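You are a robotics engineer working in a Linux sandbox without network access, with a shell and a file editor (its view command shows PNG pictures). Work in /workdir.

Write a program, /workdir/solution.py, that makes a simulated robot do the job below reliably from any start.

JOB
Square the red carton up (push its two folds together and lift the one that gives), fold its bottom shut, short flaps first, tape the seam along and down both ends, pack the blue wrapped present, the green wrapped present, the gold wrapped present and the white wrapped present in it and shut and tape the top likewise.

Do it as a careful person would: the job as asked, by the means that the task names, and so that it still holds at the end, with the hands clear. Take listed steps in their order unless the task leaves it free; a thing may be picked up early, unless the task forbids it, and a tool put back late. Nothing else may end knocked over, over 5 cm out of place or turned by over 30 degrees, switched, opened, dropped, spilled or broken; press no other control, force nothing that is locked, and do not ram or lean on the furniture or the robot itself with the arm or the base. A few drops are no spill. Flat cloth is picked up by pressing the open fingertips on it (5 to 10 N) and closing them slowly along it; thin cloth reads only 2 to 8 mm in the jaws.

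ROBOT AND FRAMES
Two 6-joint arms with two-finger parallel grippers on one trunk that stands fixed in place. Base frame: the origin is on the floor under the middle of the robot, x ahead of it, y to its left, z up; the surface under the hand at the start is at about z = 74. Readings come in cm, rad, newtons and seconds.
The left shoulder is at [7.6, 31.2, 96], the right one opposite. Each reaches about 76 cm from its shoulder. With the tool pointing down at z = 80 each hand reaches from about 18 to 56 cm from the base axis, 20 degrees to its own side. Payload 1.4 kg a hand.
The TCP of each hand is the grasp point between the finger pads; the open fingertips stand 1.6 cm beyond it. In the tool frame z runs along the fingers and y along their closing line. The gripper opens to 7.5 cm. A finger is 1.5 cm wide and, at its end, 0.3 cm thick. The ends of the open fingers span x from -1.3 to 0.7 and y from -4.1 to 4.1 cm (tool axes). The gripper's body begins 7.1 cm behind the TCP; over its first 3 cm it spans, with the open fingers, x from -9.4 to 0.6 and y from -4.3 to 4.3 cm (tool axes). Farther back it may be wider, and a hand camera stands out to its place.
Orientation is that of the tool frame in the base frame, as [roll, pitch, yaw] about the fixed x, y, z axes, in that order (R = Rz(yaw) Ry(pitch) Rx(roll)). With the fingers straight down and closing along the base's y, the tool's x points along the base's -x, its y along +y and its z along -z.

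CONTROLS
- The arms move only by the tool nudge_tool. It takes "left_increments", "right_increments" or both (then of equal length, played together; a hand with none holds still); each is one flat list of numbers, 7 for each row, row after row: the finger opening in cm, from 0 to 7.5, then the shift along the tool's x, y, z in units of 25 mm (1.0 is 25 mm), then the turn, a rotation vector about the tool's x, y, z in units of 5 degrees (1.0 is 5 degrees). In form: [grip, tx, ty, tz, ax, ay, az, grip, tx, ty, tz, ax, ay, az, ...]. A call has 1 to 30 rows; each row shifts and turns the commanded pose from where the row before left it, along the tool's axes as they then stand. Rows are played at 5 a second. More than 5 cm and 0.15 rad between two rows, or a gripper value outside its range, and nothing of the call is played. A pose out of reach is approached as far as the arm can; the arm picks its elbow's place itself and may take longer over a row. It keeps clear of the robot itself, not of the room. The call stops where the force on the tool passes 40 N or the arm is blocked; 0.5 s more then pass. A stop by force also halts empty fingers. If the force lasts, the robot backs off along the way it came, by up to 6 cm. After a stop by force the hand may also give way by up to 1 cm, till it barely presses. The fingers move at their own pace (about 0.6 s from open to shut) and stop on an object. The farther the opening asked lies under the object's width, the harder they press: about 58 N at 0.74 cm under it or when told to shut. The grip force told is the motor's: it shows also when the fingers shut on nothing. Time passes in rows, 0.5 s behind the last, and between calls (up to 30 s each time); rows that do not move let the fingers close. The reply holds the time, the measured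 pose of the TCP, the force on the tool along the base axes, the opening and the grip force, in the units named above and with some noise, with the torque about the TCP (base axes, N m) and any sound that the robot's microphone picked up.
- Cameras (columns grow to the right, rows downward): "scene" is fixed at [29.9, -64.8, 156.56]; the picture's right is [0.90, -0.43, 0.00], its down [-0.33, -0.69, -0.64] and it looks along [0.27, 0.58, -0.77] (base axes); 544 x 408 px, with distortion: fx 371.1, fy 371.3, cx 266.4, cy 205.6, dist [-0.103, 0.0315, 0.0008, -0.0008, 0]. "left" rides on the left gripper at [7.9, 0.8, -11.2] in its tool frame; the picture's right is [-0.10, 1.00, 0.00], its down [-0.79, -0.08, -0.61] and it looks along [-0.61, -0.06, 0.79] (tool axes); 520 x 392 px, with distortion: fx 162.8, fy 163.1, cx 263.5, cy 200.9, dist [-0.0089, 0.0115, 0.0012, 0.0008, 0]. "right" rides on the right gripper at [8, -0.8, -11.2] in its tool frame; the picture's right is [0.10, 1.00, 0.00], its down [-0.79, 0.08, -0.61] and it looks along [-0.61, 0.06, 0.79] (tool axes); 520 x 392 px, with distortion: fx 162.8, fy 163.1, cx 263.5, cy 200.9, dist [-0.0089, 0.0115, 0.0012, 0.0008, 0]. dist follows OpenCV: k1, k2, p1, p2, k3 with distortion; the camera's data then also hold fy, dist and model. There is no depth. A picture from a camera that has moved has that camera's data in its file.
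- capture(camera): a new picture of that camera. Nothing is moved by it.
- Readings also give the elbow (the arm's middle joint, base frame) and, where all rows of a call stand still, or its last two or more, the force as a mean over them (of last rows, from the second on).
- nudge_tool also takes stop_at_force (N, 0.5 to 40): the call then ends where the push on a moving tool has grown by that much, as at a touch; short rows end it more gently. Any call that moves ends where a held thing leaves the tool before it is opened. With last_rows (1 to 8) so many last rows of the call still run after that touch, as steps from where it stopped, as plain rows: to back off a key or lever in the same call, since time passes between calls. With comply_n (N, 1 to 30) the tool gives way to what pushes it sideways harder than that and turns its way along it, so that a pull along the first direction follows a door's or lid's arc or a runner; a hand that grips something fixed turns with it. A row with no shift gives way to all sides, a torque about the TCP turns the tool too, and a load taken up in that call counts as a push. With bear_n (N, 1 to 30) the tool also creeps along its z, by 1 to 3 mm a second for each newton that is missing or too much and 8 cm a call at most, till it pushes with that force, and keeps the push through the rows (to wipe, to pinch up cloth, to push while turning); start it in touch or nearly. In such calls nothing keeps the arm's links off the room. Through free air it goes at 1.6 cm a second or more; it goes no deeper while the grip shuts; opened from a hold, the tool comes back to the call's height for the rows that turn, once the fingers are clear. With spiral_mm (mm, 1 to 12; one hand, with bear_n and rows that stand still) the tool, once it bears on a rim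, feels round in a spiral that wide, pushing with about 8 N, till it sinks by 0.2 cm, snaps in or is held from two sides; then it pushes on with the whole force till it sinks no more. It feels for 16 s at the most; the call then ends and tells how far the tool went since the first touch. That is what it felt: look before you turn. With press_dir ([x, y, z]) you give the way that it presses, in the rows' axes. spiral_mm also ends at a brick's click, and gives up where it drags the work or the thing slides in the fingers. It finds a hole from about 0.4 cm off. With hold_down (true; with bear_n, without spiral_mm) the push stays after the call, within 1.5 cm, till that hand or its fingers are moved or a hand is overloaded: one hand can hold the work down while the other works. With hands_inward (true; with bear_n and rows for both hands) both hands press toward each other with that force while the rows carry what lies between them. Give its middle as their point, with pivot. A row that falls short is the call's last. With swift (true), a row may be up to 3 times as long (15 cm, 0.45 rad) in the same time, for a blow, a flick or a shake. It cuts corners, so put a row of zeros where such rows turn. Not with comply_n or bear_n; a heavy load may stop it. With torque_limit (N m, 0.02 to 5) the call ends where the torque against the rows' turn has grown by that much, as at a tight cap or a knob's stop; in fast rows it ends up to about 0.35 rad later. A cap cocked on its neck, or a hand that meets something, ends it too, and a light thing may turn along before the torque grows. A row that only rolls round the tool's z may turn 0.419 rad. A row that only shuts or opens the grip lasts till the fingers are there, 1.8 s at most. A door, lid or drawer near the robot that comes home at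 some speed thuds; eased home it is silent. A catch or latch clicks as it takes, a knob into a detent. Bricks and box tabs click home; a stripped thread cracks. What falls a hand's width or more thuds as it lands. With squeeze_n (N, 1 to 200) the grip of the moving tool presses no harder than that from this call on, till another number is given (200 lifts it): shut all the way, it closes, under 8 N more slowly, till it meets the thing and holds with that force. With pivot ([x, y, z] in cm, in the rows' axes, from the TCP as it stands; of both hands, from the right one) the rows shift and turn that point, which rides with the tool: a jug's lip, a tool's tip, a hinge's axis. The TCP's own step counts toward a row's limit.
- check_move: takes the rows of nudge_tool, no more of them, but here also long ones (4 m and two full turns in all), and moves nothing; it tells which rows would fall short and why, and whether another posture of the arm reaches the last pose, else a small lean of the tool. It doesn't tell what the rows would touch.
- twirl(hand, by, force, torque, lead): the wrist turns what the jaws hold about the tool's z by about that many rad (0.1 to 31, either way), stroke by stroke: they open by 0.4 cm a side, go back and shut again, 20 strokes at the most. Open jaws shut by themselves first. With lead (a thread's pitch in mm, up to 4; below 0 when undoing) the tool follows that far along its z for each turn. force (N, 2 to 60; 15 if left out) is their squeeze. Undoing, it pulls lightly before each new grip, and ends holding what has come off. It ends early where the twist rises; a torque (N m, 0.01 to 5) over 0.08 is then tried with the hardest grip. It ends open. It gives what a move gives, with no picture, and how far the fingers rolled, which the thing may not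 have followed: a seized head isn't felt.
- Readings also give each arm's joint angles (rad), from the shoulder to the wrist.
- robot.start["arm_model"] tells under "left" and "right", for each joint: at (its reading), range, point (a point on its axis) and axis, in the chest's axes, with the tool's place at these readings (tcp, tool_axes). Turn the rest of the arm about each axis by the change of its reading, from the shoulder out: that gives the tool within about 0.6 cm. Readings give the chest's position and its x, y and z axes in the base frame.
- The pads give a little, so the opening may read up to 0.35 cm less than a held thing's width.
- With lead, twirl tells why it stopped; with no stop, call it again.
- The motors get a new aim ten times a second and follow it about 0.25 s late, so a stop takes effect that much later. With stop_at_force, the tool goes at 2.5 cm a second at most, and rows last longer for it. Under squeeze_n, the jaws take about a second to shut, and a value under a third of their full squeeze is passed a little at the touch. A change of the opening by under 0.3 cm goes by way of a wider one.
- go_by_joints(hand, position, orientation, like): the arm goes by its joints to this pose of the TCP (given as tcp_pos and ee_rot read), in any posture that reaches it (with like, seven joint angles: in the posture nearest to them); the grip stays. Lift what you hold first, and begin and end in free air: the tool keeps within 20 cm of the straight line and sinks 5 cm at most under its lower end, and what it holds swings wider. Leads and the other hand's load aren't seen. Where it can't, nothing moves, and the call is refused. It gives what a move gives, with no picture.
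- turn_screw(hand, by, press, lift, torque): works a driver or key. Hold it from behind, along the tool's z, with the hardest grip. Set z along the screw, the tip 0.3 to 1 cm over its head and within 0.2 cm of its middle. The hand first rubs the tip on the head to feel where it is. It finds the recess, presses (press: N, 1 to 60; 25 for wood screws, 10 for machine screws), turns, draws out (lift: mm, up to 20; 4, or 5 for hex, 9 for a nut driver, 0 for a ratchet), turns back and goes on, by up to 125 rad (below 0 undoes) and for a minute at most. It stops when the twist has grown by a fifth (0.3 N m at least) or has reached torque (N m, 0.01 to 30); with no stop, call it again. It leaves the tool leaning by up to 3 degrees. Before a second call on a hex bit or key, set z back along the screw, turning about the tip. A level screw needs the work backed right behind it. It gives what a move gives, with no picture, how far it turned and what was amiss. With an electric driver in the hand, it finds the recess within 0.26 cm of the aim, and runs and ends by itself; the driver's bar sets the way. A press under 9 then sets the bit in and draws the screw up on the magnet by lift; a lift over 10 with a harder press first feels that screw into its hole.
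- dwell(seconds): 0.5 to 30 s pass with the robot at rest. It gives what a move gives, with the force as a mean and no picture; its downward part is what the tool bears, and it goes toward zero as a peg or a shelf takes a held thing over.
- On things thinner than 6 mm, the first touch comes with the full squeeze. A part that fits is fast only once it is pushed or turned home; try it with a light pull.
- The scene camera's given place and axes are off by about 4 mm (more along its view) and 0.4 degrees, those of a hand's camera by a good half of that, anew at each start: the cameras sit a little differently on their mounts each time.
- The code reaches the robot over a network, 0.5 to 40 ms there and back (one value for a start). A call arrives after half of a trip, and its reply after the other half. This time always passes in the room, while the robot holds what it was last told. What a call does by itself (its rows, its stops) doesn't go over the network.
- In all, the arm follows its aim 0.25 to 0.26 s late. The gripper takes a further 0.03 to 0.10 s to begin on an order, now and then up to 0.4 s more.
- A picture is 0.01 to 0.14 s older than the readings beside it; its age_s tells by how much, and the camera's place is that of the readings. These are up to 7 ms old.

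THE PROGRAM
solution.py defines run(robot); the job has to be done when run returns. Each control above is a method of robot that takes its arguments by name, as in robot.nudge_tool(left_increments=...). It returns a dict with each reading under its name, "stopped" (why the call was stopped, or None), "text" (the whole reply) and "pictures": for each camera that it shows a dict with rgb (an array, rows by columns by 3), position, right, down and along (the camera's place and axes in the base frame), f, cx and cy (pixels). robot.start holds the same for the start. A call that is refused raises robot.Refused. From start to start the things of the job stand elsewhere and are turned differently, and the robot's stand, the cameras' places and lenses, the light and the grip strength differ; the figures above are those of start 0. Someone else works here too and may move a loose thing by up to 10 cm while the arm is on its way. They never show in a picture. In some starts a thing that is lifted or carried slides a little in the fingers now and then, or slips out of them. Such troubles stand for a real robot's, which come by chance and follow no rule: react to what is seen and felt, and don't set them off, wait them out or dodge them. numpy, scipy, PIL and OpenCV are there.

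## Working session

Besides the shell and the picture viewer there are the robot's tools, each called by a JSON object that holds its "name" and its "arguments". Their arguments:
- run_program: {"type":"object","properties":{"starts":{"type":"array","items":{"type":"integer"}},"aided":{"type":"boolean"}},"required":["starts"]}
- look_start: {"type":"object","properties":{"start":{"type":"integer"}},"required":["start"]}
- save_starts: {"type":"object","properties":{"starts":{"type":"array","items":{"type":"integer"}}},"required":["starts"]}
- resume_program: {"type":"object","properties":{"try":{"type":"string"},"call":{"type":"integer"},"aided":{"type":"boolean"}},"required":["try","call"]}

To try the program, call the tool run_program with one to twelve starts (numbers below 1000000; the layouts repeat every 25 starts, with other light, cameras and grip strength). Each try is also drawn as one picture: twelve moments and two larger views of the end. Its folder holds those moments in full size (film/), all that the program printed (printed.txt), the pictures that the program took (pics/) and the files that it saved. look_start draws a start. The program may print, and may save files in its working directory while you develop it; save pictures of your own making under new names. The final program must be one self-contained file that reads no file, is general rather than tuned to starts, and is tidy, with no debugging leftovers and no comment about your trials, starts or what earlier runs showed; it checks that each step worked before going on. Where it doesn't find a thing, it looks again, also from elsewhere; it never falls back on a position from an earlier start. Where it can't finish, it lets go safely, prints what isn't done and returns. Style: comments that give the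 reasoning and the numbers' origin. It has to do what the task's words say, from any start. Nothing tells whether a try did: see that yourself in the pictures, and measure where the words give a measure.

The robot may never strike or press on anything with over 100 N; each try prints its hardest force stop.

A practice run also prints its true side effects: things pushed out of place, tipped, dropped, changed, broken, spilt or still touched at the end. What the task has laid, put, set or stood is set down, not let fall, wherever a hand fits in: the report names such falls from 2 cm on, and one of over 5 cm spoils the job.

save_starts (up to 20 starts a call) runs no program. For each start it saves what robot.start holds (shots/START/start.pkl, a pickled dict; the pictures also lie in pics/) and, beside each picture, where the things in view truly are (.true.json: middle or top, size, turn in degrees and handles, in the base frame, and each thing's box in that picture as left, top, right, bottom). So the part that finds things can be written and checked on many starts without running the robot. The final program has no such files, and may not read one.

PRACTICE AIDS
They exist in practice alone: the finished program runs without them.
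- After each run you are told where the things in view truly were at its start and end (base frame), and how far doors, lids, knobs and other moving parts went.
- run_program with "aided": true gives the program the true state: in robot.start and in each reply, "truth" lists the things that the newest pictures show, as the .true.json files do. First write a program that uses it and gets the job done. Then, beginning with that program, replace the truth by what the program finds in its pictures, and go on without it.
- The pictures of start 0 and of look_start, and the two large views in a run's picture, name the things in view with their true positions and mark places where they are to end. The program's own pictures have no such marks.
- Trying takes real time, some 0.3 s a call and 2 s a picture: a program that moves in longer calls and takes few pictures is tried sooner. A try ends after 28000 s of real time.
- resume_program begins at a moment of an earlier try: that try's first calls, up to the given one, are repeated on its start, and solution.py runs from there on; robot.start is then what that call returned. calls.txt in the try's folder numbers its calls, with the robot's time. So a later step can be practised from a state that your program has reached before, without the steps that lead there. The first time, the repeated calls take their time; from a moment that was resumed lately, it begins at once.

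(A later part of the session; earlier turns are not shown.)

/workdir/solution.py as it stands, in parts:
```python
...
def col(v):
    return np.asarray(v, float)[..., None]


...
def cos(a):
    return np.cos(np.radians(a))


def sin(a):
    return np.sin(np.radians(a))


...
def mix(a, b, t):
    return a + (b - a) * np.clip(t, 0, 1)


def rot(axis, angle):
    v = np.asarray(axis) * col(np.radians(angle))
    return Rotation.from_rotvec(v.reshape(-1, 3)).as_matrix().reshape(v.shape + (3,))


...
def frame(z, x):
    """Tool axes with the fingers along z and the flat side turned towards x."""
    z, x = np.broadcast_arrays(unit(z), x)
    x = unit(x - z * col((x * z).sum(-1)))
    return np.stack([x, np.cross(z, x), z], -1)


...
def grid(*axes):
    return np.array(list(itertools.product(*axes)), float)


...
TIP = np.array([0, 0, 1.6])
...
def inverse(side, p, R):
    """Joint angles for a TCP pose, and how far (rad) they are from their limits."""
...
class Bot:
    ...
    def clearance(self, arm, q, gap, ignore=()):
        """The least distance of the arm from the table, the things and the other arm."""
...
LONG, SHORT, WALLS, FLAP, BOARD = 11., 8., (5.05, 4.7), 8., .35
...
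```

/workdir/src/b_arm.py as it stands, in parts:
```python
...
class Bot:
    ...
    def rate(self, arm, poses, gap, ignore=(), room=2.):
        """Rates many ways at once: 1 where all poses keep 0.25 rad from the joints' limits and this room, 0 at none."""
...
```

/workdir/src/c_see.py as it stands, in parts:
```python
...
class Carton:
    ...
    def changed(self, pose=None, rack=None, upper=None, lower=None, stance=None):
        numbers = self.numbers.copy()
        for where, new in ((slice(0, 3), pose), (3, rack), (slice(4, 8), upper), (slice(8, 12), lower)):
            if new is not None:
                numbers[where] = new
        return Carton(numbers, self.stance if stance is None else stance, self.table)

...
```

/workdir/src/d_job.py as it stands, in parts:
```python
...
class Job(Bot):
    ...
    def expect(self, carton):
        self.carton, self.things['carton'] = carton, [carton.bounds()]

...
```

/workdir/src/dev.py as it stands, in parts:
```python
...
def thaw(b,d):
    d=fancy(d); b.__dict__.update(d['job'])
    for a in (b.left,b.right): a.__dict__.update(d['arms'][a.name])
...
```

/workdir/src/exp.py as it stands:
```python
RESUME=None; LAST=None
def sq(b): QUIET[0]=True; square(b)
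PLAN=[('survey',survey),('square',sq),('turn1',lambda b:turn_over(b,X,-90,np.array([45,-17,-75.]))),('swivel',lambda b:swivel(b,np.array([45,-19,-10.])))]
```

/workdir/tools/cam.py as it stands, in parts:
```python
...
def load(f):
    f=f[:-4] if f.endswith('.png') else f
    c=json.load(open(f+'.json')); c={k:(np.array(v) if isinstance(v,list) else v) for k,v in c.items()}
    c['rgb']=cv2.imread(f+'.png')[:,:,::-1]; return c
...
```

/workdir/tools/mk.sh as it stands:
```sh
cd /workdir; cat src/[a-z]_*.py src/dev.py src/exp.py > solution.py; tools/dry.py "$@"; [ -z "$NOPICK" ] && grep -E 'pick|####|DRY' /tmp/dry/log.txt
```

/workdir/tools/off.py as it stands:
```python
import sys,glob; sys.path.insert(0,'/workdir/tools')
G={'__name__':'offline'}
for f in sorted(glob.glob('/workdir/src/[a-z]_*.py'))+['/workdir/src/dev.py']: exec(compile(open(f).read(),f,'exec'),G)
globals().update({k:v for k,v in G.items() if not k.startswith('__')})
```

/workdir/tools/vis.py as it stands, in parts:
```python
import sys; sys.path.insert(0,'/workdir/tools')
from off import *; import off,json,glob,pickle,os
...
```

```bash
cd /workdir; chmod +x tools/*; python3 -c "
import pickle;S=pickle.load(open('view/surveys.pkl','rb'));print(S[104][0]['job']['places'])"; tools/mk.sh 100 101 105 108
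```

```text
{'leaflet': array([ 71.95, -15.8 ,  16.25]), 'gun': array([ 43.13, -53.35,  15.1 ]), 'blue': array([44.55, 10.42, 90.85]), 'gold': array([ 56.5 ,   9.15, 159.  ]), 'white': array([ 20.22, -31.03, 120.25]), 'green': array([ 50.4,  22.9, -18. ])}
100   line 1216 PLAN=[('survey',survey),('square',sq),('turn1',lambda b:turn_over(b,X,-90,np.array([45,-17,-75.]))),('swivel',lambda b:swivel(b,np.array([45
  line 1088 ways[arm] = job.choose(arm, options, lambda *way: [clamp(arm, t, *way, back) for t, back in (
  line 1193 sc=s.rate(arm,poses(*options.T),gap,ignore,room); k=np.argmax(sc-cost); log('   pick',sys._getframe(1).f_code.co_name,arm.name,'%.2f'%sc[k],
  line 385 raise Trouble('no room or reach for the %s hand' % arm.name)
 Trouble('no room or reach for the left hand')
101   line 1216 PLAN=[('survey',survey),('square',sq),('turn1',lambda b:turn_over(b,X,-90,np.array([45,-17,-75.]))),('swivel',lambda b:swivel(b,np.array([45
  line 1088 ways[arm] = job.choose(arm, options, lambda *way: [clamp(arm, t, *way, back) for t, back in (
  line 1193 sc=s.rate(arm,poses(*options.T),gap,ignore,room); k=np.argmax(sc-cost); log('   pick',sys._getframe(1).f_code.co_name,arm.name,'%.2f'%sc[k],
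  line 385 raise Trouble('no room or reach for the %s hand' % arm.name)
 Trouble('no room or reach for the left hand')
105   line 1216 PLAN=[('survey',survey),('square',sq),('turn1',lambda b:turn_over(b,X,-90,np.array([45,-17,-75.]))),('swivel',lambda b:swivel(b,np.array([45
  line 1088 ways[arm] = job.choose(arm, options, lambda *way: [clamp(arm, t, *way, back) for t, back in (
  line 1193 sc=s.rate(arm,poses(*options.T),gap,ignore,room); k=np.argmax(sc-cost); log('   pick',sys._getframe(1).f_code.co_name,arm.name,'%.2f'%sc[k],
  line 385 raise Trouble('no room or reach for the %s hand' % arm.name)
 Trouble('no room or reach for the left hand')
108   line 1216 PLAN=[('survey',survey),('square',sq),('turn1',lambda b:turn_over(b,X,-90,np.array([45,-17,-75.]))),('swivel',lambda b:swivel(b,np.array([45
  line 1088 ways[arm] = job.choose(arm, options, lambda *way: [clamp(arm, t, *way, back) for t, back in (
  line 1193 sc=s.rate(arm,poses(*options.T),gap,ignore,room); k=np.argmax(sc-cost); log('   pick',sys._getframe(1).f_code.co_name,arm.name,'%.2f'%sc[k],
  line 385 raise Trouble('no room or reach for the %s hand' % arm.name)
 Trouble('no room or reach for the left hand')
####  100
   pick square left 0.91 [-2.    0.15]
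   pick square right 0.91 [-2.    0.15]
   pick turn_over left -0.43 [-40.   5.  35.]
####  101
   pick square left 0.91 [-3.5   0.15]
   pick square right 0.88 [-2.    0.15]
   pick turn_over left -0.64 [160.  15.   5.]
####  105
   pick square left 0.88 [-3.5   0.35]
   pick square right 0.68 [-2.    0.35]
   pick turn_over left -0.83 [160.  15.   5.]
####  108
   pick square left 0.91 [-2.    0.15]
   pick square right 0.91 [0.   0.15]
   pick turn_over left -0.68 [-60.   5.   5.]
```

```bash
cd /workdir; cat old/turn.py; ls runs | head -60 | tr '\n' ' '; grep -h -E 'turn|pick|plan' runs/02[0-5]*/log.txt | head -20 | cut -c1-200
```

```text
def clamp_pose(side,C,Rb,hw,rho,al,sg):
    """Rb: frame with y = clamp axis (to the left); rho,al arrays"""
    inw=-side*Rb[:,1]; c,s=np.cos(np.radians(rho))[...,None],np.sin(np.radians(rho))[...,None]; rad=Rb[:,0]*c-Rb[:,2]*s; ca,sa=np.cos(np.radians(al))[...,None],np.sin(np.radians(al))[...,None]
    z=inw*ca+rad*sa; x=np.asarray(sg)[...,None]*(-rad*ca+inw*sa); R=np.stack([x,np.cross(z,x),z],-1); return C-inw*hw-z*1.6,R
def turn(b,C0,y0,C1,y1,hw,dr,top,gap=6,P=8,lowl=5):
    L,R=b.L,b.R; ts=np.linspace(0,1,13); C0=np.array(C0,float); C1=np.array(C1,float)
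    def fr(t):
        u=np.clip((t-.15)/.7,0,1); C=C0+(C1-C0)*u; C[2]=np.interp(t,[0,.15,.5,.85,1],[C0[2],C0[2]+3,top,C1[2]+3,C1[2]])
        return C,rv(Z*np.radians(y0+(y1-y0)*u))@rv(Y*np.radians(dr*u)),u
    G=np.array(list(itertools.product(range(-45,150,8),range(5,50,8),range(5,50,8),(1,-1))),float); G=G[(G[:,3]>0)|(G[:,1:3].max(1)<36)]; par={}
    for a,side in((L,1),(R,-1)):
        w=np.full(len(G),9.)
        for t in ts:
            C,Rb,u=fr(t); p,Rt=clamp_pose(side,C,Rb,hw,G[:,0],G[:,1]*(1-u)+G[:,2]*u,G[:,3]); q,m=aik(side,p,Rt)
            low=(np.einsum('nij,kj->nki',Rt,handpts(gap)[2:])+p[:,None])[...,2].min(1)-74
            w=np.minimum(w,np.minimum(m.min(1),(low-(lowl if side>0 else 1.5))/8+.1))
        par[a]=(side,G[w.argmax()]); log('clamp',a.h,'%.2f'%w.max(),G[w.argmax()]); a.at=TIP
    def at(a,t,out=0,F=0):
        side,g=par[a]; C,Rb,u=fr(t); p,Rt=clamp_pose(side,C,Rb,hw+out,g[0],g[1]*(1-u)+g[2]*u,g[3]); return p+Rt@TIP,Rt,-side*Rb[:,1]*F
    def seg(lst,step):
        paths={}
        for a in(L,R):
            path=None
            for k in lst: x,Rt,F=at(a,*k); path=a.line(x,Rt,gap,F=F,after=path,n=step)
            paths[a]=path
        return b.play(paths)
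    b.play({a:a.swing(at(a,0,4)[0]+8*Z,at(a,0)[1],gap) for a in(L,R)})
    seg([(0,3)],5); seg([(0,.5,0)],5); seg([(0,.3,2)],6); seg([(0,.3,P)],4); b.box()
    seg([(t,.3,P) for t in ts[1:7]],3); b.shot('scene'); b.box(); seg([(t,.3,P) for t in ts[7:-1]],3); b.box(); seg([(1,.3,P)],8); b.box()
    seg([(1,.3,0)],4); seg([(1,3)],4); b.box()
002_start1 004_start0 005_start0 006_start0 007_start0 008_start21 009_start21 010_start21 011_start21 012_start22 013_start22 014_start22 015_start21 016_start21 017_start21 018_start21 019_start21 020_start21 021_start21 022_start21 023_start21 024_start21 025_start21 026_start21 027_start21 028_start21 029_start21 030_start21 031_start21 032_start21 033_start21 034_start21 035_start21 036_start21 037_start21 038_start21 039_start21 040_start21 041_start12 041_start23 041_start5 042_start12 042_start5 043_start100 043_start101 043_start102 043_start103 043_start104 043_start105 043_start106 043_start107 043_start108 043_start109 043_start110 043_start111 pick left 0.30 [ 0. 16. 20. 52.]
pick right 0.30 [16.  0. 20. 52.]
pick right 0.30 [ 0. 40.  0.  0. -1.]
pick left 0.30 [ 0. 20. 30.]
pick right 0.30 [16. 20. 30.]
pick right 0.30 [ 0. 40.  0.  0. -1.]
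pick right 0.30 [ 0. 40. -1.]
```

```bash
cd /workdir; grep -H -E 'clamp' runs/0*/log.txt | cut -c1-120; grep -H -E "turn\(b" runs/0[0-3]*/solution.py | grep -v def | cut -c1-250 | tail -5
cat > /tmp/t13.py <<'E'
import sys; sys.path.insert(0,'/workdir/tools')
from vis import *
off.G['log']=lambda *a:None
d,st=pickle.load(open('view/surveys.pkl','rb'))[100]
class R_: start=st
j=Job(R_()); thaw(j,d)
for pose,goal in (([45,-11,-85],[45,-17,-75]),([45,-11,-85],[45,-11,-85]),([42,-8,-90],[42,-8,-90]),([42,-15,-90],[42,-15,-90]),([45,-15,-75],[45,-15,-75]),([45,-15,-105],[45,-15,-105])):
  j.expect(j.carton.changed(pose,88)); axis,angle,half=X,-90,LONG+BOARD; goal=np.array(goal,float)
  def stage(t):
        u = np.clip((t - .12) / .76, 0, 1)
        return j.carton.changed(mix(j.carton.numbers[:3], goal, u), stance=rot(axis, angle * u) @ j.carton.stance), u, min(2, 17 * t, 17 - 17 * t)
  def clamp(arm, t, bearing, first, last, sg,back=0):
        carton, u, lift = stage(t)
        leftwards = rot(Z, carton.yaw) @ axis
        leftwards = leftwards * np.sign(leftwards[1])
        swing = bearing + angle * u * (rot(Z, carton.yaw) @ axis @ leftwards)
        lean, slope = rot(leftwards, swing) @ np.cross(leftwards, Z), mix(first, last, u)
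        z = -arm.side * leftwards * col(cos(slope)) + lean * col(sin(slope))
        return carton.centre + lift * Z + arm.side * leftwards * (half + .3 + back), frame(z, -lean*col(sg)), -arm.side * leftwards
  O_=grid(range(-150, 240, 10), range(5, 50, 10), range(5, 50, 10),(1,-1))
  for arm in (j.left,j.right):
    P=[clamp(arm,t,*O_.T) for t in (0,.3,.5,.7,1)]; j.things={}
    sc=j.rate(arm,P,6,('arm',),1.5); k=sc.argmax(); 
    print(pose,goal,arm.name,O_[k],'%.2f'%sc[k],'margin',[round(float(inverse(arm.side,x-R[k]@TIP,R[k])[1]),2) for x,R,_ in P],'clear',[round(float(j.clearance(arm,inverse(arm.side,x-R[k]@TIP,R[k])[0],6,('arm',))),1) for x,R,_ in P],stage(.5)[0].centre,stage(1)[0].centre)
E
python3 /tmp/t13.py
```

```text
runs/019_start21/log.txt:clamp left 0.10 [35. 21.  5. -1.]
runs/019_start21/log.txt:clamp right 0.15 [19. 29. 45.  1.]
runs/018_start21/solution.py:    turn(b,[40.2,-8.4,84],0,[46,-17,87.15],-12,11.35,90,93)
runs/019_start21/solution.py:    turn(b,[40.2,-8.4,84],0,[46,-17,87.15],-12,11.35,90,93)
[45, -11, -85] [ 45. -17. -75.] left [30. 25.  5. -1.] 1.00 margin [0.11, 0.66, 0.73, 0.65, 0.32] clear [5.0, 9.8, 10.5, 9.1, 4.6] [ 45.   -14.    89.13] [ 45.   -17.    87.05]
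[45, -11, -85] [ 45. -17. -75.] right [ 0. 25. 45.  1.] -0.44 margin [-0.03, 0.15, 0.38, 0.17, -0.18] clear [2.8, 8.6, 12.1, 14.3, 12.4] [ 45.   -14.    89.13] [ 45.   -17.    87.05]
[45, -11, -85] [ 45. -11. -85.] left [30. 25. 15. -1.] 1.00 margin [0.11, 0.67, 0.62, 0.44, 0.3] clear [5.0, 10.3, 11.7, 11.0, 6.9] [ 45.   -11.    89.13] [ 45.   -11.    87.05]
[45, -11, -85] [ 45. -11. -85.] right [10. 35. 45.  1.] 0.67 margin [0.21, 0.34, 0.53, 0.43, 0.12] clear [2.7, 9.3, 13.3, 15.3, 11.7] [ 45.   -11.    89.13] [ 45.   -11.    87.05]
[42, -8, -90] [ 42.  -8. -90.] left [30. 25. 25. -1.] 1.00 margin [0.07, 0.6, 0.58, 0.45, 0.34] clear [5.0, 10.9, 13.1, 13.1, 9.2] [42.   -8.   89.13] [42.   -8.   87.05]
[42, -8, -90] [ 42.  -8. -90.] right [20. 35. 25.  1.] 1.00 margin [0.35, 0.39, 0.44, 0.42, 0.18] clear [2.8, 9.1, 12.3, 13.0, 7.7] [42.   -8.   89.13] [42.   -8.   87.05]
[42, -15, -90] [ 42. -15. -90.] left [30. 25.  5. -1.] 1.00 margin [0.15, 0.71, 0.55, 0.38, 0.31] clear [5.0, 9.8, 10.5, 9.1, 4.6] [ 42.   -15.    89.13] [ 42.   -15.    87.05]
[42, -15, -90] [ 42. -15. -90.] right [10. 35. 35.  1.] 0.79 margin [0.15, 0.28, 0.46, 0.36, 0.15] clear [2.7, 9.1, 12.6, 14.0, 10.0] [ 42.   -15.    89.13] [ 42.   -15.    87.05]
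[45, -15, -75] [ 45. -15. -75.] left [20. 45.  5. -1.] 1.00 margin [0.22, 0.68, 0.78, 0.78, 0.3] clear [4.7, 11.7, 13.2, 10.2, 4.1] [ 45.   -15.    89.13] [ 45.   -15.    87.05]
[45, -15, -75] [ 45. -15. -75.] right [ 0. 45. 45.  1.] -0.16 margin [-0.04, 0.25, 0.49, 0.22, -0.1] clear [2.8, 9.6, 13.4, 15.0, 12.4] [ 45.   -15.    89.13] [ 45.   -15.    87.05]
[45, -15, -105] [  45.  -15. -105.] left [ 0. 25. 15.  1.] 0.98 margin [0.2, 0.42, 0.36, 0.3, 0.23] clear [2.8, 8.2, 10.3, 10.3, 6.3] [ 45.   -15.    89.13] [ 45.   -15.    87.05]
[45, -15, -105] [  45.  -15. -105.] right [20. 25. 15.  1.] 1.00 margin [0.24, 0.25, 0.28, 0.31, 0.26] clear [2.2, 8.0, 10.6, 10.9, 5.3] [ 45.   -15.    89.13] [ 45.   -15.    87.05]
```

```bash
cd /workdir; cat old/exp_tape.py; for r in 026 028 030; do echo "#### $r"; sed -n '/^RESUME/,$p' runs/${r}_start21/solution.py | grep -v '^$' | awk '/^def main/,0' ; done
```

```text
RESUME=('036',176)
def pick(b,arm,G,poses,gap,ignore=(),cost=0,room=2.):
    g,s=b.choose(arm,G,poses,gap,ignore,cost,room); log('pick',arm.name,'%.2f'%s,g); return poses(g)
def carton(b,C,yaw,top): b.things['carton']=Box([*C[:2],(74+top)/2],yaw,[22.7,16.7,top-74])
def swivel(b,a,C0,y0,C1,y1):
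    def poses(g):
        out=[]
        for t in [-1]+list(np.linspace(0,1,10))+[2]:
            y=mix(y0,y1,t); n=az(y); z=-Z*col(cos(g[1]))+az(y+90)*col(sin(g[1]))
            out.append((mix(C0,C1,t)-8.17*n+col(g[0])*az(y+90)+Z*(5.9+4*abs(t-np.clip(t,0,1))),frame(z,np.cross(n*col(g[2]),z))))
        return out
    G=grid((-6,-3,0,3,6),range(-50,51,10),(1,-1)); a.at=TIP
    P=pick(b,a,G,poses,5,('carton',),abs(G[:,0])*.005)
    b.travel(a,*P[0],5); a.move(*P[1],step=1); a.move(grip=0); note(b)
    b.move({a:P[2:-1]},1.5); a.move(grip=4); a.move(*P[-1],step=1.5); note(b)
class Flap:
    def __init__(s,hinge,out,M): s.hinge,s.out,s.M=hinge,out,M
    def axes(s,th): return Z*cos(th)-s.out*sin(th),s.out*cos(th)+Z*sin(th)
    def at(s,th,r,off=.5): d,n=s.axes(th); return s.hinge+r*d+off*n
    def polar(s,x,off=.5):
        u,h=(s.hinge-x)@s.out,(x-s.hinge)[2]; r=np.hypot(u,h); return np.degrees(np.arctan2(u,h)+off/r),r
def fold(b,arm,flap,ths,r,R,down=1.,others=None):
    th0=flap.polar(arm.point())[0]
    for th in ths:
        for again in range(3):
            aims=[]
            for t in np.linspace(th0,th,3)[1:]:
                d,n=flap.axes(t); aims.append(Aim(flap.at(t,r(t)),R(t),None,(-n*flap.M/r(t)-d*down*cos(min(t,90)))*np.clip(t/15+.3,0,1)))
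            b.move({arm:aims,**{a:[f(th)]*2 for a,f in (others or {}).items()}},.6)
            got,rr=flap.polar(arm.point()); M=-arm.pushing()@flap.axes(got)[1]*rr; log('      th %.0f got %.0f r %.1f M %.0f'%(th,got,rr,M))
            if th>=15: flap.M=np.clip(M+(th-got)*.3,15,60)
            th0=th
            if rr<r(th)-2.5: raise Trouble('slid')
            if got>th-8: break
        else: raise Trouble('flap')
def shut(b,C,yaw):
    A,B=b.right,b.left; s,l=az(yaw),az(yaw+90); A.at=B.at=TIP
    A.shift(9*Z); A.move(C-.8*l+5*Z+.1*s,aim(yaw+82,54),7.5); QUIET[0]=False
    x=C-.8*l+.1*s; A.move(x+3*Z); x=x-(A.point()-x)@s*s; A.move(x-.8*Z,force=-3*Z,step=.7)
    left=Flap(C+8.17*l-3.2*s,l,36); RB=lambda th:aim(yaw-45,mix(20,40,th/80)); r=lambda t:mix(6.8,5.6,(t-45)/45)
    b.travel(B,left.at(-20,6.8),RB(0),0)
    fold(b,B,left,(0,15,30,45),r,RB,2.5,{A:lambda th:Aim(None,force=-3*Z+l*np.interp(th,[0,15,45],[0,3,2]))}); shot(b,'scene')
    A.shift(-9*A.R[:,2]+3*Z,step=1.5)
    fold(b,B,left,(65,88),r,RB); B.move(force=-12*Z)
    right=Flap(C-8.17*l+1*s,-l,36); RA=lambda th:aim(yaw+70,mix(20,32,th/80))
    A.move(right.at(-20,6.8)+5*Z,RA(0),0); A.shift(-5*Z)
    fold(b,A,right,(0,15,35,60,88),r,RA,2.5,{B:lambda th:Aim(None,force=-12*Z-l*np.interp(th,[0,15,45,80],[0,3,2,0]))})
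    b.move({a:[Aim(None,force=-10*Z)] for a in (A,B)}); shot(b,'scene')
    x=B.aimed(); R0=B.R; R1=R0@rot(Z,15); R1=R1 if R1[2,1]<0 else R0@rot(Z,-15)
    B.move(x,R1,force=-8*Z,step=1)
    b.play({B:[(x-R1@(TIP+g/2*Y),R1,g,-8*Z) for g in np.linspace(.75,7.5,10)]}); B.at=TIP+3.75*Y
    B.move(x,R0,force=-8*Z,step=1); B.at=TIP; B.move(force=-18*Z,step=1)
    A.shift(-8*l+6*Z); shot(b,'left'); shot(b,'right'); shot(b,'scene')
GUNB=np.array([(-4,0,0,2),(0,0,0,2),(4,0,0,2),(12.4,2.45,0,5.7),(19,-1.5,0,2),(23.4,-3.3,0,1.25)])
def take(b,g,beta=30,uu=4):
    A=b.right; u=az(g['yaw']); H=np.array(g['handles'][0]); G=rot(Z,g['yaw']); b.things['gun']=Box(g['centre'],g['yaw'],g['size'])
    R=frame(-Z*cos(beta)+u*sin(beta),-u); P=H+uu*u-.3*Z; A.at=O
    b.travel(A,P+8*Z-2*u,R,5.5); A.move(P,step=1); A.move(grip=0); del b.things['gun']
    p,Rm=A.pose(); Gt=Rm.T@G; o=Rm.T@(H-p); A.Gt=Gt
    A.at=o+Gt@[23.4,-3.3,0]; A.load=(4.4,o+Gt@[10,0,0]); A.held=np.c_[o+GUNB[:,:3]@Gt.T,GUNB[:,3]]; A.shift(10*Z)
def att(A,gam,head):
    f=az(head); u=f*cos(gam)-Z*sin(gam); v=f*sin(gam)+Z*cos(gam)
    return np.column_stack([u,v,np.cross(u,v)])@A.Gt.T
def peek(b,a,T,azs,els,ds):
    def poses(g):
        d=aim(g[0],g[1],g[3]); R=aim(g[0]+g[4],g[1],g[3])@rot(Y,12); return [(T-d[...,2]*col(g[2])-R@CAMERA+R@a.at,R)]
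    P=pick(b,a,grid(azs,els,ds,(-40,0,40),(-45,-20,0,20,45)),poses,a.grip); b.travel(a,*P[0]); return shot(b,a.name)
def experiment(b):
    true_things(b); C,yaw=where(b); carton(b,C,yaw,93)
    A,B=b.right,b.left; s,l=az(yaw),az(yaw+90); B.at=TIP; F=rot(Z,yaw)
    st={'lat':0}
    def go(x,z,gam,fs,fz,step=.6):
        ok=A.move(C+F@[x,st['lat'],z],att(A,gam,yaw),None,fs*s+fz*Z,step); m=(A.point()-C)@F; st['lat']=np.clip(st['lat']-.6*m[1],-1.5,1.5)
        note(b,'aim %.1f %.1f g%.0f'%(x,z,gam),'at',f1(m),'F',f1(A.pushing()@F))
        if not ok: raise Trouble('stop')
        return m
    m=(A.point()-C)@F
    x=C+6*l-2*s; b.travel(B,x+3*Z,aim(yaw-45,53),0); B.move(x+.3*Z,aim(yaw-45,56),force=-1*Z,step=1); B.move(force=-14*Z,step=1)
    h=m[2]
    for x in np.arange(-10,-15,-.5):
        m=go(x,h,42,0,-2.5)
        if m[2]<h-1.2: break
    w=-12; m=go(w,-1.5,42,2,-.5); w=m[0]; B.move(force=-14*Z-2.5*s,step=1)
    for f in (3.5,4,4.5,5,5.5): m=go(w,-1.7,42,f,-.5)
    for z in np.arange(-2.2,-6.5,-.5): m=go(w,z,42,5.5,-1); log(f1(np.degrees(inverse(-1,*A.command)[0]-inverse(-1,*A.pose())[0]),0))
    for g in (46,50,54,58,62,66):
        m=go(w,z,g,3,0)
        if 'snap' in b.state['text']: break
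    go(m[0]-3,-4.5,g,0,0); go(m[0]-4,5,50,0,0); B.move(force=O,step=1); B.shift(5*Z+10*l); note(b)
    G=rot(Z,-3); x=np.array([45.5,-56,76.9])+G@[23.4,-3.3,0]; b.travel(A,x+6*Z,G@A.Gt.T); A.move(x,step=1); A.load=(0,O); A.shift(O); A.move(grip=5.5); A.held=np.zeros((0,4)); A.at=TIP; A.shift(8*Z)
    peek(b,B,C-11*s,range(-60,-5,5),(20,30,40),(18,20,24)); peek(b,A,C+11*s-3*Z,range(100,150,5),(0,10,20,30,40),(14,18,20)); shot(b,'scene')
#### 026
#### 028
#### 030
```

```bash
cd /workdir; for r in 026 028 030 035 036; do echo "#### $r"; sed -n '/^RESUME/,$p' runs/${r}_start21/solution.py | awk '/^RESUME/{print} /^def experiment/,0' ; done; echo; sed -n '/^def shut/,/^def exp/p' runs/026_start21/solution.py;  sed -n '/^def shut/,/^def exp/p' runs/028_start21/solution.py; sed -n '/^def shut/,/^def exp/p' runs/030_start21/solution.py | diff - <(sed -n '/^def shut/,/^GUNB/p' old/exp_tape.py) | head -20
```

```text
#### 026
RESUME=('023',53)
def experiment(b):
    L,R=b.left,b.right; true_things(b); C,yaw=where(b); carton(b,C,yaw,100.3)
    shut(b,C,yaw)
#### 028
RESUME=('027',102)
def experiment(b):
    true_things(b); C,yaw=where(b); carton(b,C,yaw,100.3); shut(b,C,yaw)
#### 030
RESUME=('028',106)
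def experiment(b):
    true_things(b); C,yaw=where(b); carton(b,C,yaw,100.3)
    A,B=b.right,b.left; s,l=az(yaw),az(yaw+90); A.at=B.at=TIP
    def pinch(ph,out=0): Q=rot(s,ph); return C+8.17*l+Q@(6*Z)-(8.6+out)*s,Q@aim(yaw,12)
    b.travel(B,*pinch(0,5),4); QUIET[0]=False; B.move(*pinch(0),step=1); B.move(grip=0); B.move(force=-4*Z)
    b.move({B:[Aim(*pinch(p),None,-6*Z) for p in (10,20)]},1); b.move({B:[Aim(*pinch(p),None,-6*Z) for p in (30,40)]},1); shot(b,'scene')
    A.shift(-7*A.R[:,2]+5*Z,step=1.5)
    b.move({B:[Aim(*pinch(p),None,-6*Z) for p in (50,60)]},1)
    right=Flap(C-8.17*l+1*s,-l,36); RA=lambda th:aim(yaw+70,mix(20,32,th/80)); r=lambda t:mix(6.8,5.6,(t-45)/45)
    A.move(right.at(-20,6.8)+5*Z,RA(0),0); A.shift(-5*Z)
    fold(b,A,right,(0,15,35,60,88),r,RA,1,{B:lambda th:Aim(None,force=-6*Z-l*np.interp(th,[0,15,45,80],[0,5,4,0]))})
    A.move(force=-12*Z); shot(b,'scene'); B.move(grip=2); B.move(*pinch(55,5),step=1); shot(b,'scene')
    C,yaw=where(b); s,l=az(yaw),az(yaw+90)
    left=Flap(C+8.17*l-3.2*s,l,36); RB=lambda th:aim(yaw-45,42); B.at=TIP+3.9*Y
    B.shift(9*Z,grip=7.5); B.move(left.at(15,6.4)+3*Z,RB(0)); B.move(left.at(20,6.4))
    fold(b,B,left,(45,65,88),lambda t:mix(6.4,5.4,(t-45)/45),RB,1,{A:lambda th:Aim(None,force=-12*Z+l*np.interp(th,[45,80],[3,0]))})
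    B.at=TIP; B.move(force=-18*Z,step=1); A.shift(-8*l+6*Z); shot(b,'left'); shot(b,'right'); shot(b,'scene')
#### 035
RESUME=('034',141)
def experiment(b):
    true_things(b); C,yaw=where(b); carton(b,C,yaw,98)
    A,B=b.right,b.left; s,l=az(yaw),az(yaw+90); B.at=TIP
    x=C-6*s; b.travel(B,x+7*Z,aim(yaw-30,46),7.5); QUIET[0]=False
    B.move(x+3.5*Z,aim(yaw-30,50),force=-1*Z,step=1); B.move(x+2*Z,force=-6*Z,step=.7); B.move(x+.6*Z,aim(yaw-30,53),grip=5,force=-12*Z,step=.7);B.move(x+.3*Z,force=-16*Z,step=.7); shot(b,'left'); QUIET[0]=True
    C,yaw=where(b); s,l=az(yaw),az(yaw+90); F=rot(Z,yaw); del b.things['carton']; carton(b,C,yaw,93)
    b.travel(A,C+14.5*s+3*Z,att(A,62,yaw)); A.move(C+14.5*s-4*Z,att(A,72,yaw),step=1.5); note(b,'ready'); shot(b,'scene')
    st={'lat':0}
    def go(x,z,gam,fs,fz,step=.6):
        ok=A.move(C+F@[x,st['lat'],z],att(A,gam,yaw),None,fs*s+fz*Z,step); m=(A.point()-C)@F; st['lat']=np.clip(st['lat']-.6*m[1],-1.5,1.5)
        note(b,'aim %.1f %.1f g%.0f'%(x,z,gam),'at',f1(m),'F',f1(A.pushing()@F))
        if not ok: raise Trouble('stop')
        return m
    m=go(13,-4,72,0,0); m=go(12,-4,72,-1,0); m=go(m[0],-4,72,-3,0); m=go(m[0],-4,72,-3,0); w=m[0]
    for z in (-2.5,-1): m=go(w,z,63-2*z,-3,0)
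    for z in np.arange(-.4,3.5,.4):
        m=go(w,z,62,-2,0)
        if m[0]<w-1: break
    m=go(m[0],m[2],60,0,-3); m=go(m[0],m[2],60,0,-6)
    for x in (9,7.5,6): m=go(x,m[2],60,-.5,-6)
    shot(b,'left'); B.move(force=O,step=1); note(b,'released'); B.shift(3*Z+3*l,step=1); note(b); B.shift(10*l+2*Z); shot(b,'left')
#### 036
RESUME=('035',171)
def experiment(b):
    true_things(b); C,yaw=where(b); carton(b,C,yaw,93)
    A,B=b.right,b.left; s,l=az(yaw),az(yaw+90); B.at=TIP; F=rot(Z,yaw)
    st={'lat':0}
    def go(x,z,gam,fs,fz,step=.6):
        ok=A.move(C+F@[x,st['lat'],z],att(A,gam,yaw),None,fs*s+fz*Z,step); m=(A.point()-C)@F; st['lat']=np.clip(st['lat']-.6*m[1],-1.5,1.5)
        note(b,'aim %.1f %.1f g%.0f'%(x,z,gam),'at',f1(m),'F',f1(A.pushing()@F))
        if not ok: raise Trouble('stop')
        return m
    m=(A.point()-C)@F
    for x in (3,0,-3,-6,-9): m=go(x,m[2],np.interp(x,[-9,6],[45,60]),-.7,-6,1)
    x=C+5.5*l+1*s; b.travel(B,x+3*Z,aim(yaw-50,44),0); B.move(x+.3*Z,force=-1*Z,step=1); B.move(force=-11*Z,step=1); shot(b,'left')
    h=m[2]
    for x in np.arange(-10,-15,-.5):
        m=go(x,h,42,0,-2.5)
        if m[2]<h-1.2: break
    m=go(m[0],m[2],42,2,0); m=go(m[0],m[2],42,3,0)
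    for z in (-2,-3.3,-4.5): m=go(m[0],z,42,3,-.7)
    shot(b,'left')
    for g in (46,50,54,58,62,66):
        m=go(m[0],-4.5,g,3,0)
        if 'snap' in b.state['text']: break
    go(m[0]-3,-4.5,g,0,0); go(m[0]-4,5,50,0,0); B.move(force=O,step=1); B.shift(5*Z+10*l); note(b)
    b.travel(A,np.array([55,-45,90]),att(A,50,-30))
    peek(b,B,C-11*s,range(-60,-5,5),(20,30,40),(18,20,24)); peek(b,B,C+8*s,range(-130,-90,5),(20,30,40),(18,20,24)); shot(b,'scene')

def shut(b,C,yaw):
    A,B=b.right,b.left; s,l=az(yaw),az(yaw+90)
    A.at=TIP-3.9*Y; B.at=TIP
    far=Flap(C+11.17*s-.35*Z,s,28); RA=lambda th:aim(yaw+mix(72,80,th/80),mix(32,52,th/80)); RB=lambda th:aim(yaw,mix(15,25,th/80))
    b.travel(A,far.at(-20,6.8)+5*Z,RA(0),7.5); b.travel(B,C-14.5*s+.5*Z,RB(0),7.5); b.move({A:[Aim(far.at(-20,6.8))],B:[Aim(C-11.7*s+.5*Z)]},1); QUIET[0]=False
    stop=lambda th:Aim(C-11.7*s+.5*Z,force=s*np.interp(th,[0,15,45,80],[0,4.5,3.5,0]))
    fold(b,A,far,(0,15,35,55,75,96),lambda t:mix(6.8,4.6,(t-45)/50),RA,0,{B:stop})
    near=Flap(C-11.17*s-.35*Z,-s,26); B.move(near.at(-20,6.8),step=1.5)
    fold(b,B,near,(0,15,35,55,75,98),lambda t:mix(6.8,5.2,(t-45)/50),RB)
    shot(b,'scene')
    A.at=TIP; A.move(C-.8*l-1.3*Z,force=-3.6*Z,step=.5)
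    A.move(force=-7*Z,step=.5)
    B.shift(-5*s+4*Z,step=1.5)
    left=Flap(C+8.17*l-3.2*s,l,36); RB=lambda th:aim(yaw-45,mix(20,40,th/80)); r=lambda t:mix(6.8,5.6,(t-45)/45)
    B.move(C-18*s+14*l+7*Z,RB(0),0); B.move(left.at(-20,6.8))
    fold(b,B,left,(0,15,30,45),r,RB,2.5,{A:lambda th:Aim(None,force=-7*Z+l*np.interp(th,[0,15,45],[0,3,2]))}); shot(b,'scene')
    A.shift(-9*A.R[:,2]+3*Z,step=1.5)
    fold(b,B,left,(65,88),r,RB); B.move(force=-12*Z)
    right=Flap(C-8.17*l+1*s,-l,36); RA=lambda th:aim(yaw+70,mix(20,32,th/80))
    A.move(right.at(-20,6.8)+5*Z,RA(0),0); A.shift(-5*Z)
    fold(b,A,right,(0,15,35,60,88),r,RA,2.5,{B:lambda th:Aim(None,force=-12*Z-l*np.interp(th,[0,15,45,80],[0,3,2,0]))})
    b.move({a:[Aim(None,force=-10*Z)] for a in (A,B)}); shot(b,'scene')
    x=B.aimed(); R0=B.R; R1=R0@rot(Z,15); R1=R1 if R1[2,1]<0 else R0@rot(Z,-15)
    B.move(x,R1,force=-8*Z,step=1)
    b.play({B:[(x-R1@(TIP+g/2*Y),R1,g,-8*Z) for g in np.linspace(.75,7.5,10)]}); B.at=TIP+3.75*Y
    B.move(x,R0,force=-8*Z,step=1); B.at=TIP; B.move(force=-18*Z,step=1)
    A.shift(-8*l+6*Z); shot(b,'left'); shot(b,'right'); shot(b,'scene')
def experiment(b):
def shut(b,C,yaw):
    A,B=b.right,b.left; s,l=az(yaw),az(yaw+90); A.at=B.at=TIP
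    A.shift(9*Z); A.move(C-.8*l+5*Z+.1*s,aim(yaw+82,54),7.5); QUIET[0]=False
    x=C-.8*l+.1*s; A.move(x+3*Z); x=x-(A.point()-x)@s*s; A.move(x-.8*Z,force=-3*Z,step=.7)
    left=Flap(C+8.17*l-3.2*s,l,36); RB=lambda th:aim(yaw-45,mix(20,40,th/80)); r=lambda t:mix(6.8,5.6,(t-45)/45)
    b.travel(B,left.at(-20,6.8),RB(0),0)
    fold(b,B,left,(0,15,30,45),r,RB,2.5,{A:lambda th:Aim(None,force=-3*Z+l*np.interp(th,[0,15,45],[0,3,2]))}); shot(b,'scene')
    A.shift(-9*A.R[:,2]+3*Z,step=1.5)
    fold(b,B,left,(65,88),r,RB); B.move(force=-12*Z)
    right=Flap(C-8.17*l+1*s,-l,36); RA=lambda th:aim(yaw+70,mix(20,32,th/80))
    A.move(right.at(-20,6.8)+5*Z,RA(0),0); A.shift(-5*Z)
    fold(b,A,right,(0,15,35,60,88),r,RA,2.5,{B:lambda th:Aim(None,force=-12*Z-l*np.interp(th,[0,15,45,80],[0,3,2,0]))})
    b.move({a:[Aim(None,force=-10*Z)] for a in (A,B)}); shot(b,'scene')
    x=B.aimed(); R0=B.R; R1=R0@rot(Z,15); R1=R1 if R1[2,1]<0 else R0@rot(Z,-15)
    B.move(x,R1,force=-8*Z,step=1)
    b.play({B:[(x-R1@(TIP+g/2*Y),R1,g,-8*Z) for g in np.linspace(.75,7.5,10)]}); B.at=TIP+3.75*Y
    B.move(x,R0,force=-8*Z,step=1); B.at=TIP; B.move(force=-18*Z,step=1)
    A.shift(-8*l+6*Z); shot(b,'left'); shot(b,'right'); shot(b,'scene')
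def experiment(b):
19c19
< def experiment(b):
---
> GUNB=np.array([(-4,0,0,2),(0,0,0,2),(4,0,0,2),(12.4,2.45,0,5.7),(19,-1.5,0,2),(23.4,-3.3,0,1.25)])
```

```bash
cd /workdir; for r in 026 030 035 036 037; do echo "#### $r"; grep -v -E ' shot |^ +th' runs/${r}_start21/log.txt | cut -c1-170 | awk 'NR%2==1' | head -24; done
```

```text
#### 026
57 l 32.5,-15.1,92.7 e -0.1,0.2,0.0 F 1,-0,-0 g7.5 | r 55.5,-19.1,98.1 e -0.2,0.3,-0.5 F -2,-1,1 g7.5 B 45.9,-9.4,87.1/169/90 lb4 lw84
59 l 32.7,-15.1,92.7 e 0.1,0.1,0.0 F 4,-1,0 g7.5 | r 52.7,-19.1,97.5 e 0.9,-0.4,-0.2 F -5,-0,-0 g7.5 B 44.8,-9.4,87.2/168/90 lb21 lw91
61 l 32.5,-15.3,92.7 e -0.1,0.0,0.0 F 2,-1,0 g7.5 | r 49.6,-18.4,92.9 e -0.5,-0.1,-0.8 F -2,-0,-4 g7.5 B 44.6,-9.4,87.1/169/90 lb79 lw91
63 l 30.3,-15.0,97.5 e -0.1,-0.1,-0.5 F -0,0,1 g7.5 B 44.7,-9.6,87.2/170/90 lb97 lw90
65 l 34.6,-15.4,98.4 e 0.1,0.2,-0.1 F 3,-0,-2 g7.5 B 45.5,-9.8,87.1/171/90 lb94 lw89 rb9
67 l 38.2,-16.5,96.5 e 0.0,-0.3,0.6 F 3,-0,-5 g7.5 B 46.3,-10.2,87.1/172/90 lb92 lw88 rb41
69 l 38.6,-15.7,91.5 e -0.0,0.7,-2.3 F -1,1,-6 g7.5 B 46.3,-10.2,87.1/172/90 lb92 lw88 rb105
72 r 44.6,-18.1,90.4 e 0.6,0.0,-0.5 F -2,-1,-0 g7.5 B 46.2,-10.2,87.1/172/90 lb102 lw88 rb105
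74 l 33.4,-15.5,94.9 e -0.0,-0.1,-0.7 F -1,0,1 g7.5 B 45.0,-10.0,87.1/172/90 lb79 lw90 rb114
76 l 43.1,-5.8,98.4 e 0.1,0.2,0.0 F 1,-0,-1 g0.0 B 45.0,-10.0,87.1/172/90 lb79 lw90 rb114
78 l 41.0,-10.1,97.7 e -1.2,-0.2,-1.1 F 1,-4,-3 g0.0 | r 42.7,-18.0,89.4 e -1.4,0.1,-1.4 F 0,1,-2 g7.4 B 45.0,-10.4,87.1/174/90 fb6 lb77 lw89 rb113
80 l 41.6,-10.1,94.0 e -0.1,2.9,-3.3 F 0,-4,-1 g0.0 | r 42.7,-18.0,89.4 e -1.4,0.1,-1.4 F 0,0,-3 g7.4 B 45.0,-10.9,87.1/175/90 bb4 bt4 fb4 lb76 lw88 rb113
83 l 40.8,-13.3,93.3 e -0.8,0.8,-1.9 F 0,-0,-0 g0.0 B 42.7,-14.1,87.1/-177/90 lb57 lw88 rb76
85 l 37.4,-9.0,83.9 e -4.1,5.2,-8.9 F 0,0,-0 g0.0 B 42.4,-15.4,87.1/-176/90 lb57 lw88 rb68
87 r 43.3,-28.1,99.4 e 0.0,0.2,1.0 F 2,1,-2 g0.0 B 42.4,-15.3,87.1/-176/90 lb57 lw88 rb68
89 l 36.6,-10.4,84.2 e -4.9,3.8,-8.7 F -0,-0,0 g0.0 | r 43.0,-23.2,97.7 e -1.0,1.1,-1.2 F -0,-0,0 g0.0 B 42.4,-15.2,87.1/-176/90 lb57 lw88 rb68
91 l 36.8,-9.5,83.7 e -4.7,4.8,-9.2 F -0,1,1 g0.0 | r 44.2,-20.6,94.6 e -0.5,-0.3,-1.2 F -0,-0,-0 g0.0 B 42.4,-15.2,87.1/-176/90 lb57 lw88 rb68
93 l 37.4,-9.3,84.2 e -4.0,4.9,-8.7 F -0,0,2 g0.0 | r 44.0,-20.9,91.1 e -0.7,-0.9,-1.8 F 0,2,-6 g0.0 B 42.8,-14.4,87.1/-180/90 bb5 lb57 lw89 rb68
96 l 39.1,-9.3,86.1 e 0.2,7.5,-7.5 F -2,-4,0 g7.4 B 42.5,-15.5,87.1/-179/90 bb5 bt4 fb4 lb57 lw89 rb69
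98 l 33.2,-6.5,80.8 e -5.3,9.9,-12.1 F -1,-1,-2 g7.5 B 42.2,-15.3,87.1/-178/90 bb5 lb57 lw89 rb69
#### 030
108 l 39.7,-9.6,97.9 e -0.3,0.1,-0.3 F 1,-0,-1 g4.0 B 48.8,-11.0,87.1/172/90 lb97 rb97
110 l 39.6,-9.7,97.8 e -0.3,0.0,-0.3 F 1,-0,-4 g0.2 B 48.8,-11.0,87.1/172/90 lb97 rb97
112 l 39.2,-13.5,96.4 e -0.2,0.1,-0.3 F 1,-0,-5 g0.2 B 48.7,-11.1,87.1/172/90 fb41 lb97 rb97
115 l 39.2,-14.9,94.9 e 0.0,-0.0,-0.3 F 0,-0,-5 g0.2 B 48.8,-11.2,87.1/173/90 fb62 lb89 rb87
117 r 46.7,-29.9,98.3 e -0.1,0.1,-0.1 F -0,-0,1 g0.0 B 48.8,-11.2,87.1/173/90 fb62 lb89 rb87
119 l 38.9,-15.3,94.8 e -0.3,-0.4,-0.3 F -0,-4,-5 g0.2 | r 47.0,-25.7,98.5 e -0.3,0.3,-0.4 F 0,3,-2 g0.0 B 48.8,-11.2,87.1/172/90 bb12 fb63 lb89 rb87
121 l 39.1,-14.9,94.7 e -0.1,0.0,-0.4 F -0,-2,-5 g0.2 | r 47.8,-21.6,96.2 e -0.0,0.4,0.4 F 0,2,-6 g0.0 B 48.8,-10.7,87.1/173/90 bb51 fb64 ft3 lb89 rb88
123 r 47.5,-21.6,92.2 e -0.5,0.1,-0.7 F -0,-0,-10 g0.0 B 48.8,-10.8,87.1/173/90 bb90 fb63 lb90 rb90
126 l 34.3,-14.2,95.2 e 0.1,-0.2,-0.4 F -0,0,0 g2.0 B 48.8,-11.0,87.1/173/90 bb90 fb36 lb90 rb90
129 l 45.3,-11.5,101.8 e -0.0,0.2,0.3 F -0,-0,-1 g7.5 B 48.8,-11.0,87.1/173/90 bb90 fb36 lb90 rb90
131 l 43.9,-15.1,95.9 e -1.0,-0.4,-1.1 F -0,-2,-3 g7.5 | r 47.2,-20.8,92.2 e -0.7,0.9,-0.7 F -1,0,-9 g0.0 B 48.8,-11.2,87.1/173/90 bb90 bt3 fb53 lb90 rb90
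133 l 44.2,-16.0,92.9 e -0.6,0.0,0.1 F 2,-1,-6 g7.5 | r 47.3,-21.3,92.1 e -0.7,0.4,-0.7 F -1,-2,-10 g0.0 B 48.8,-11.2,87.1/173/90 bb90 bt3 fb86 lb90 rb90
134 l 42.3,-19.5,94.0 e 0.6,-1.1,1.2 F -2,2,-17 g7.5 B 48.8,-11.2,87.1/173/90 bb84 bt3 fb79 lb89 rb90
#### 035
143 l 41.5,-18.6,96.4 e -0.1,-0.2,0.7 F 0,-0,-2 g7.5 B 48.8,-11.1,87.1/173/90 bb54 fb57 lb88 rb88
145 l 41.3,-18.5,92.5 e -0.3,-0.0,-0.3 F 0,0,-12 g5.0 B 48.6,-11.0,87.1/172/90 bb90 fb89 lb90 rb90
149 ready B 48.6,-11.0,87.1/172/90 bb90 fb90 lb90 rb90
152 aim 12.0 -4.0 g72 at 12.8,0.1,-4.0 F -2.4,-0.9,0.9 B 48.6,-11.1,87.1/172/90 bb90 fb90 rb90
154 aim 12.6 -4.0 g72 at 12.5,0.1,-4.0 F -3.2,-0.5,0.5 B 48.6,-11.1,87.1/172/90 bb90 fb90 rb90
   !! 156 ['heard: rip']
157 aim 12.5 -0.4 g62 at 12.7,-0.1,-0.8 F -3.2,-1.0,1.5 B 48.5,-11.1,87.2/172/90 bb90 fb90 rb90
159 aim 12.5 0.4 g62 at 12.5,-0.0,0.2 F -2.8,-0.8,0.7 B 48.5,-11.1,87.1/172/90 bb90 fb90 rb90
161 aim 12.5 1.2 g62 at 11.5,0.1,1.0 F -1.5,-0.0,-0.1 B 48.5,-11.1,87.1/172/90 bb90 fb90 rb90
163 aim 10.4 1.2 g60 at 10.2,-0.1,1.1 F -0.5,-0.6,-2.6 B 48.5,-11.1,87.1/172/90 bb90 fb90 rb90
164 aim 10.2 1.1 g60 at 10.0,-0.2,0.9 F -0.2,-0.3,-5.6 B 48.5,-11.1,87.1/172/90 bb90 fb90 rb90
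165 aim 9.0 0.9 g60 at 8.9,0.1,1.0 F -0.8,-0.4,-5.7 B 48.5,-11.1,87.1/172/90 bb90 fb90 rb90
166 aim 7.5 1.0 g60 at 7.4,0.0,1.0 F -0.6,-0.3,-5.7 B 48.5,-11.1,87.1/172/90 bb90 fb90 rb90
169 released B 48.5,-11.1,87.1/172/90 bb90 fb90 rb90
#### 036
   !! 172 ['heard: rip']
   !! 173 ['heard: rip']
   !! 174 ['heard: rip']
   !! 175 ['heard: rip']
   !! 176 ['heard: rip']
181 aim -10.0 1.0 g42 at -10.2,-0.1,1.1 F 0.8,0.7,-3.4 B 48.5,-11.1,87.1/172/90 bb90 fb90 lb90 lw90 rb90
183 aim -11.0 1.0 g42 at -12.7,-0.5,-1.1 F 0.6,0.2,-0.7 B 48.5,-11.1,87.1/172/90 bb90 fb90 lb90 lw90 rb90
185 aim -12.1 -0.7 g42 at -12.0,0.2,-0.7 F 2.9,0.9,-0.4 B 48.5,-11.1,87.1/172/90 bb90 fb90 lb90 lw90 rb90
187 aim -12.0 -3.3 g42 at -12.0,-0.2,-3.5 F 4.3,1.9,-1.9 B 48.5,-11.1,87.1/172/90 bb90 fb90 lb90 lw90 rb90
190 aim -12.0 -4.5 g46 at -12.0,0.1,-4.8 F 2.1,-0.3,0.7 B 48.6,-11.1,87.1/172/90 bb90 fb90 lb90 lw90 rb90
191 aim -12.0 -4.5 g50 at -12.0,0.1,-4.7 F 2.6,-0.0,0.4 B 48.6,-11.1,87.1/172/90 bb90 fb90 lb90 lw90 rb90
193 aim -16.0 5.0 g50 at -16.3,0.1,4.6 F -0.8,-1.1,1.2 B 48.6,-11.1,87.1/172/90 bb90 fb90 lb90 lw90 rb90
pick left 0.30 [-60.  20.  18. -60.]
#### 037
186 aim -12.0 -0.7 g42 at -11.9,0.0,-0.8 F 2.5,-0.4,1.0 B 48.6,-11.1,87.1/172/90 bb90 fb90 rb90
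187 aim -11.9 -0.7 g42 at -11.7,-0.1,-0.8 F 3.5,-0.3,1.0 B 48.6,-11.1,87.1/173/90 bb90 fb90 rb90
   !! 189 ['heard: rip, snap']
190 aim -5.7 -1.5 g42 at -1.5,-0.8,1.3 F -0.4,-0.4,0.4 B 49.4,-11.3,87.1/174/90 bb90 fb90 rb90
192 aim 2.8 -2.3 g37 at 6.9,-0.8,1.5 F 2.7,1.7,-1.3 B 49.4,-11.3,87.1/174/90 bb90 fb90 rb90
194 aim 10.7 -3.0 g32 at 14.2,-0.8,0.4 F 1.5,0.9,-1.0 B 49.4,-11.3,87.1/174/90 bb90 fb90 rb90
196 aim 17.7 -4.4 g32 at 21.3,-1.1,-1.4 F 0.1,0.1,-0.1 B 49.4,-11.3,87.1/174/90 bb90 fb90 rb90
198 aim 24.7 -5.8 g32 at 28.2,-1.2,-2.7 F 0.7,0.5,-0.4 B 49.4,-11.3,87.1/174/90 bb90 fb90 rb90
201 aim 30.0 -5.8 g42 at 31.5,1.0,-3.1 F 2.0,0.4,-1.2 B 49.4,-11.3,87.1/174/90 bb90 fb90 rb90
TROUBLE the right hand cannot reach [ 68. -21. 103.]
```

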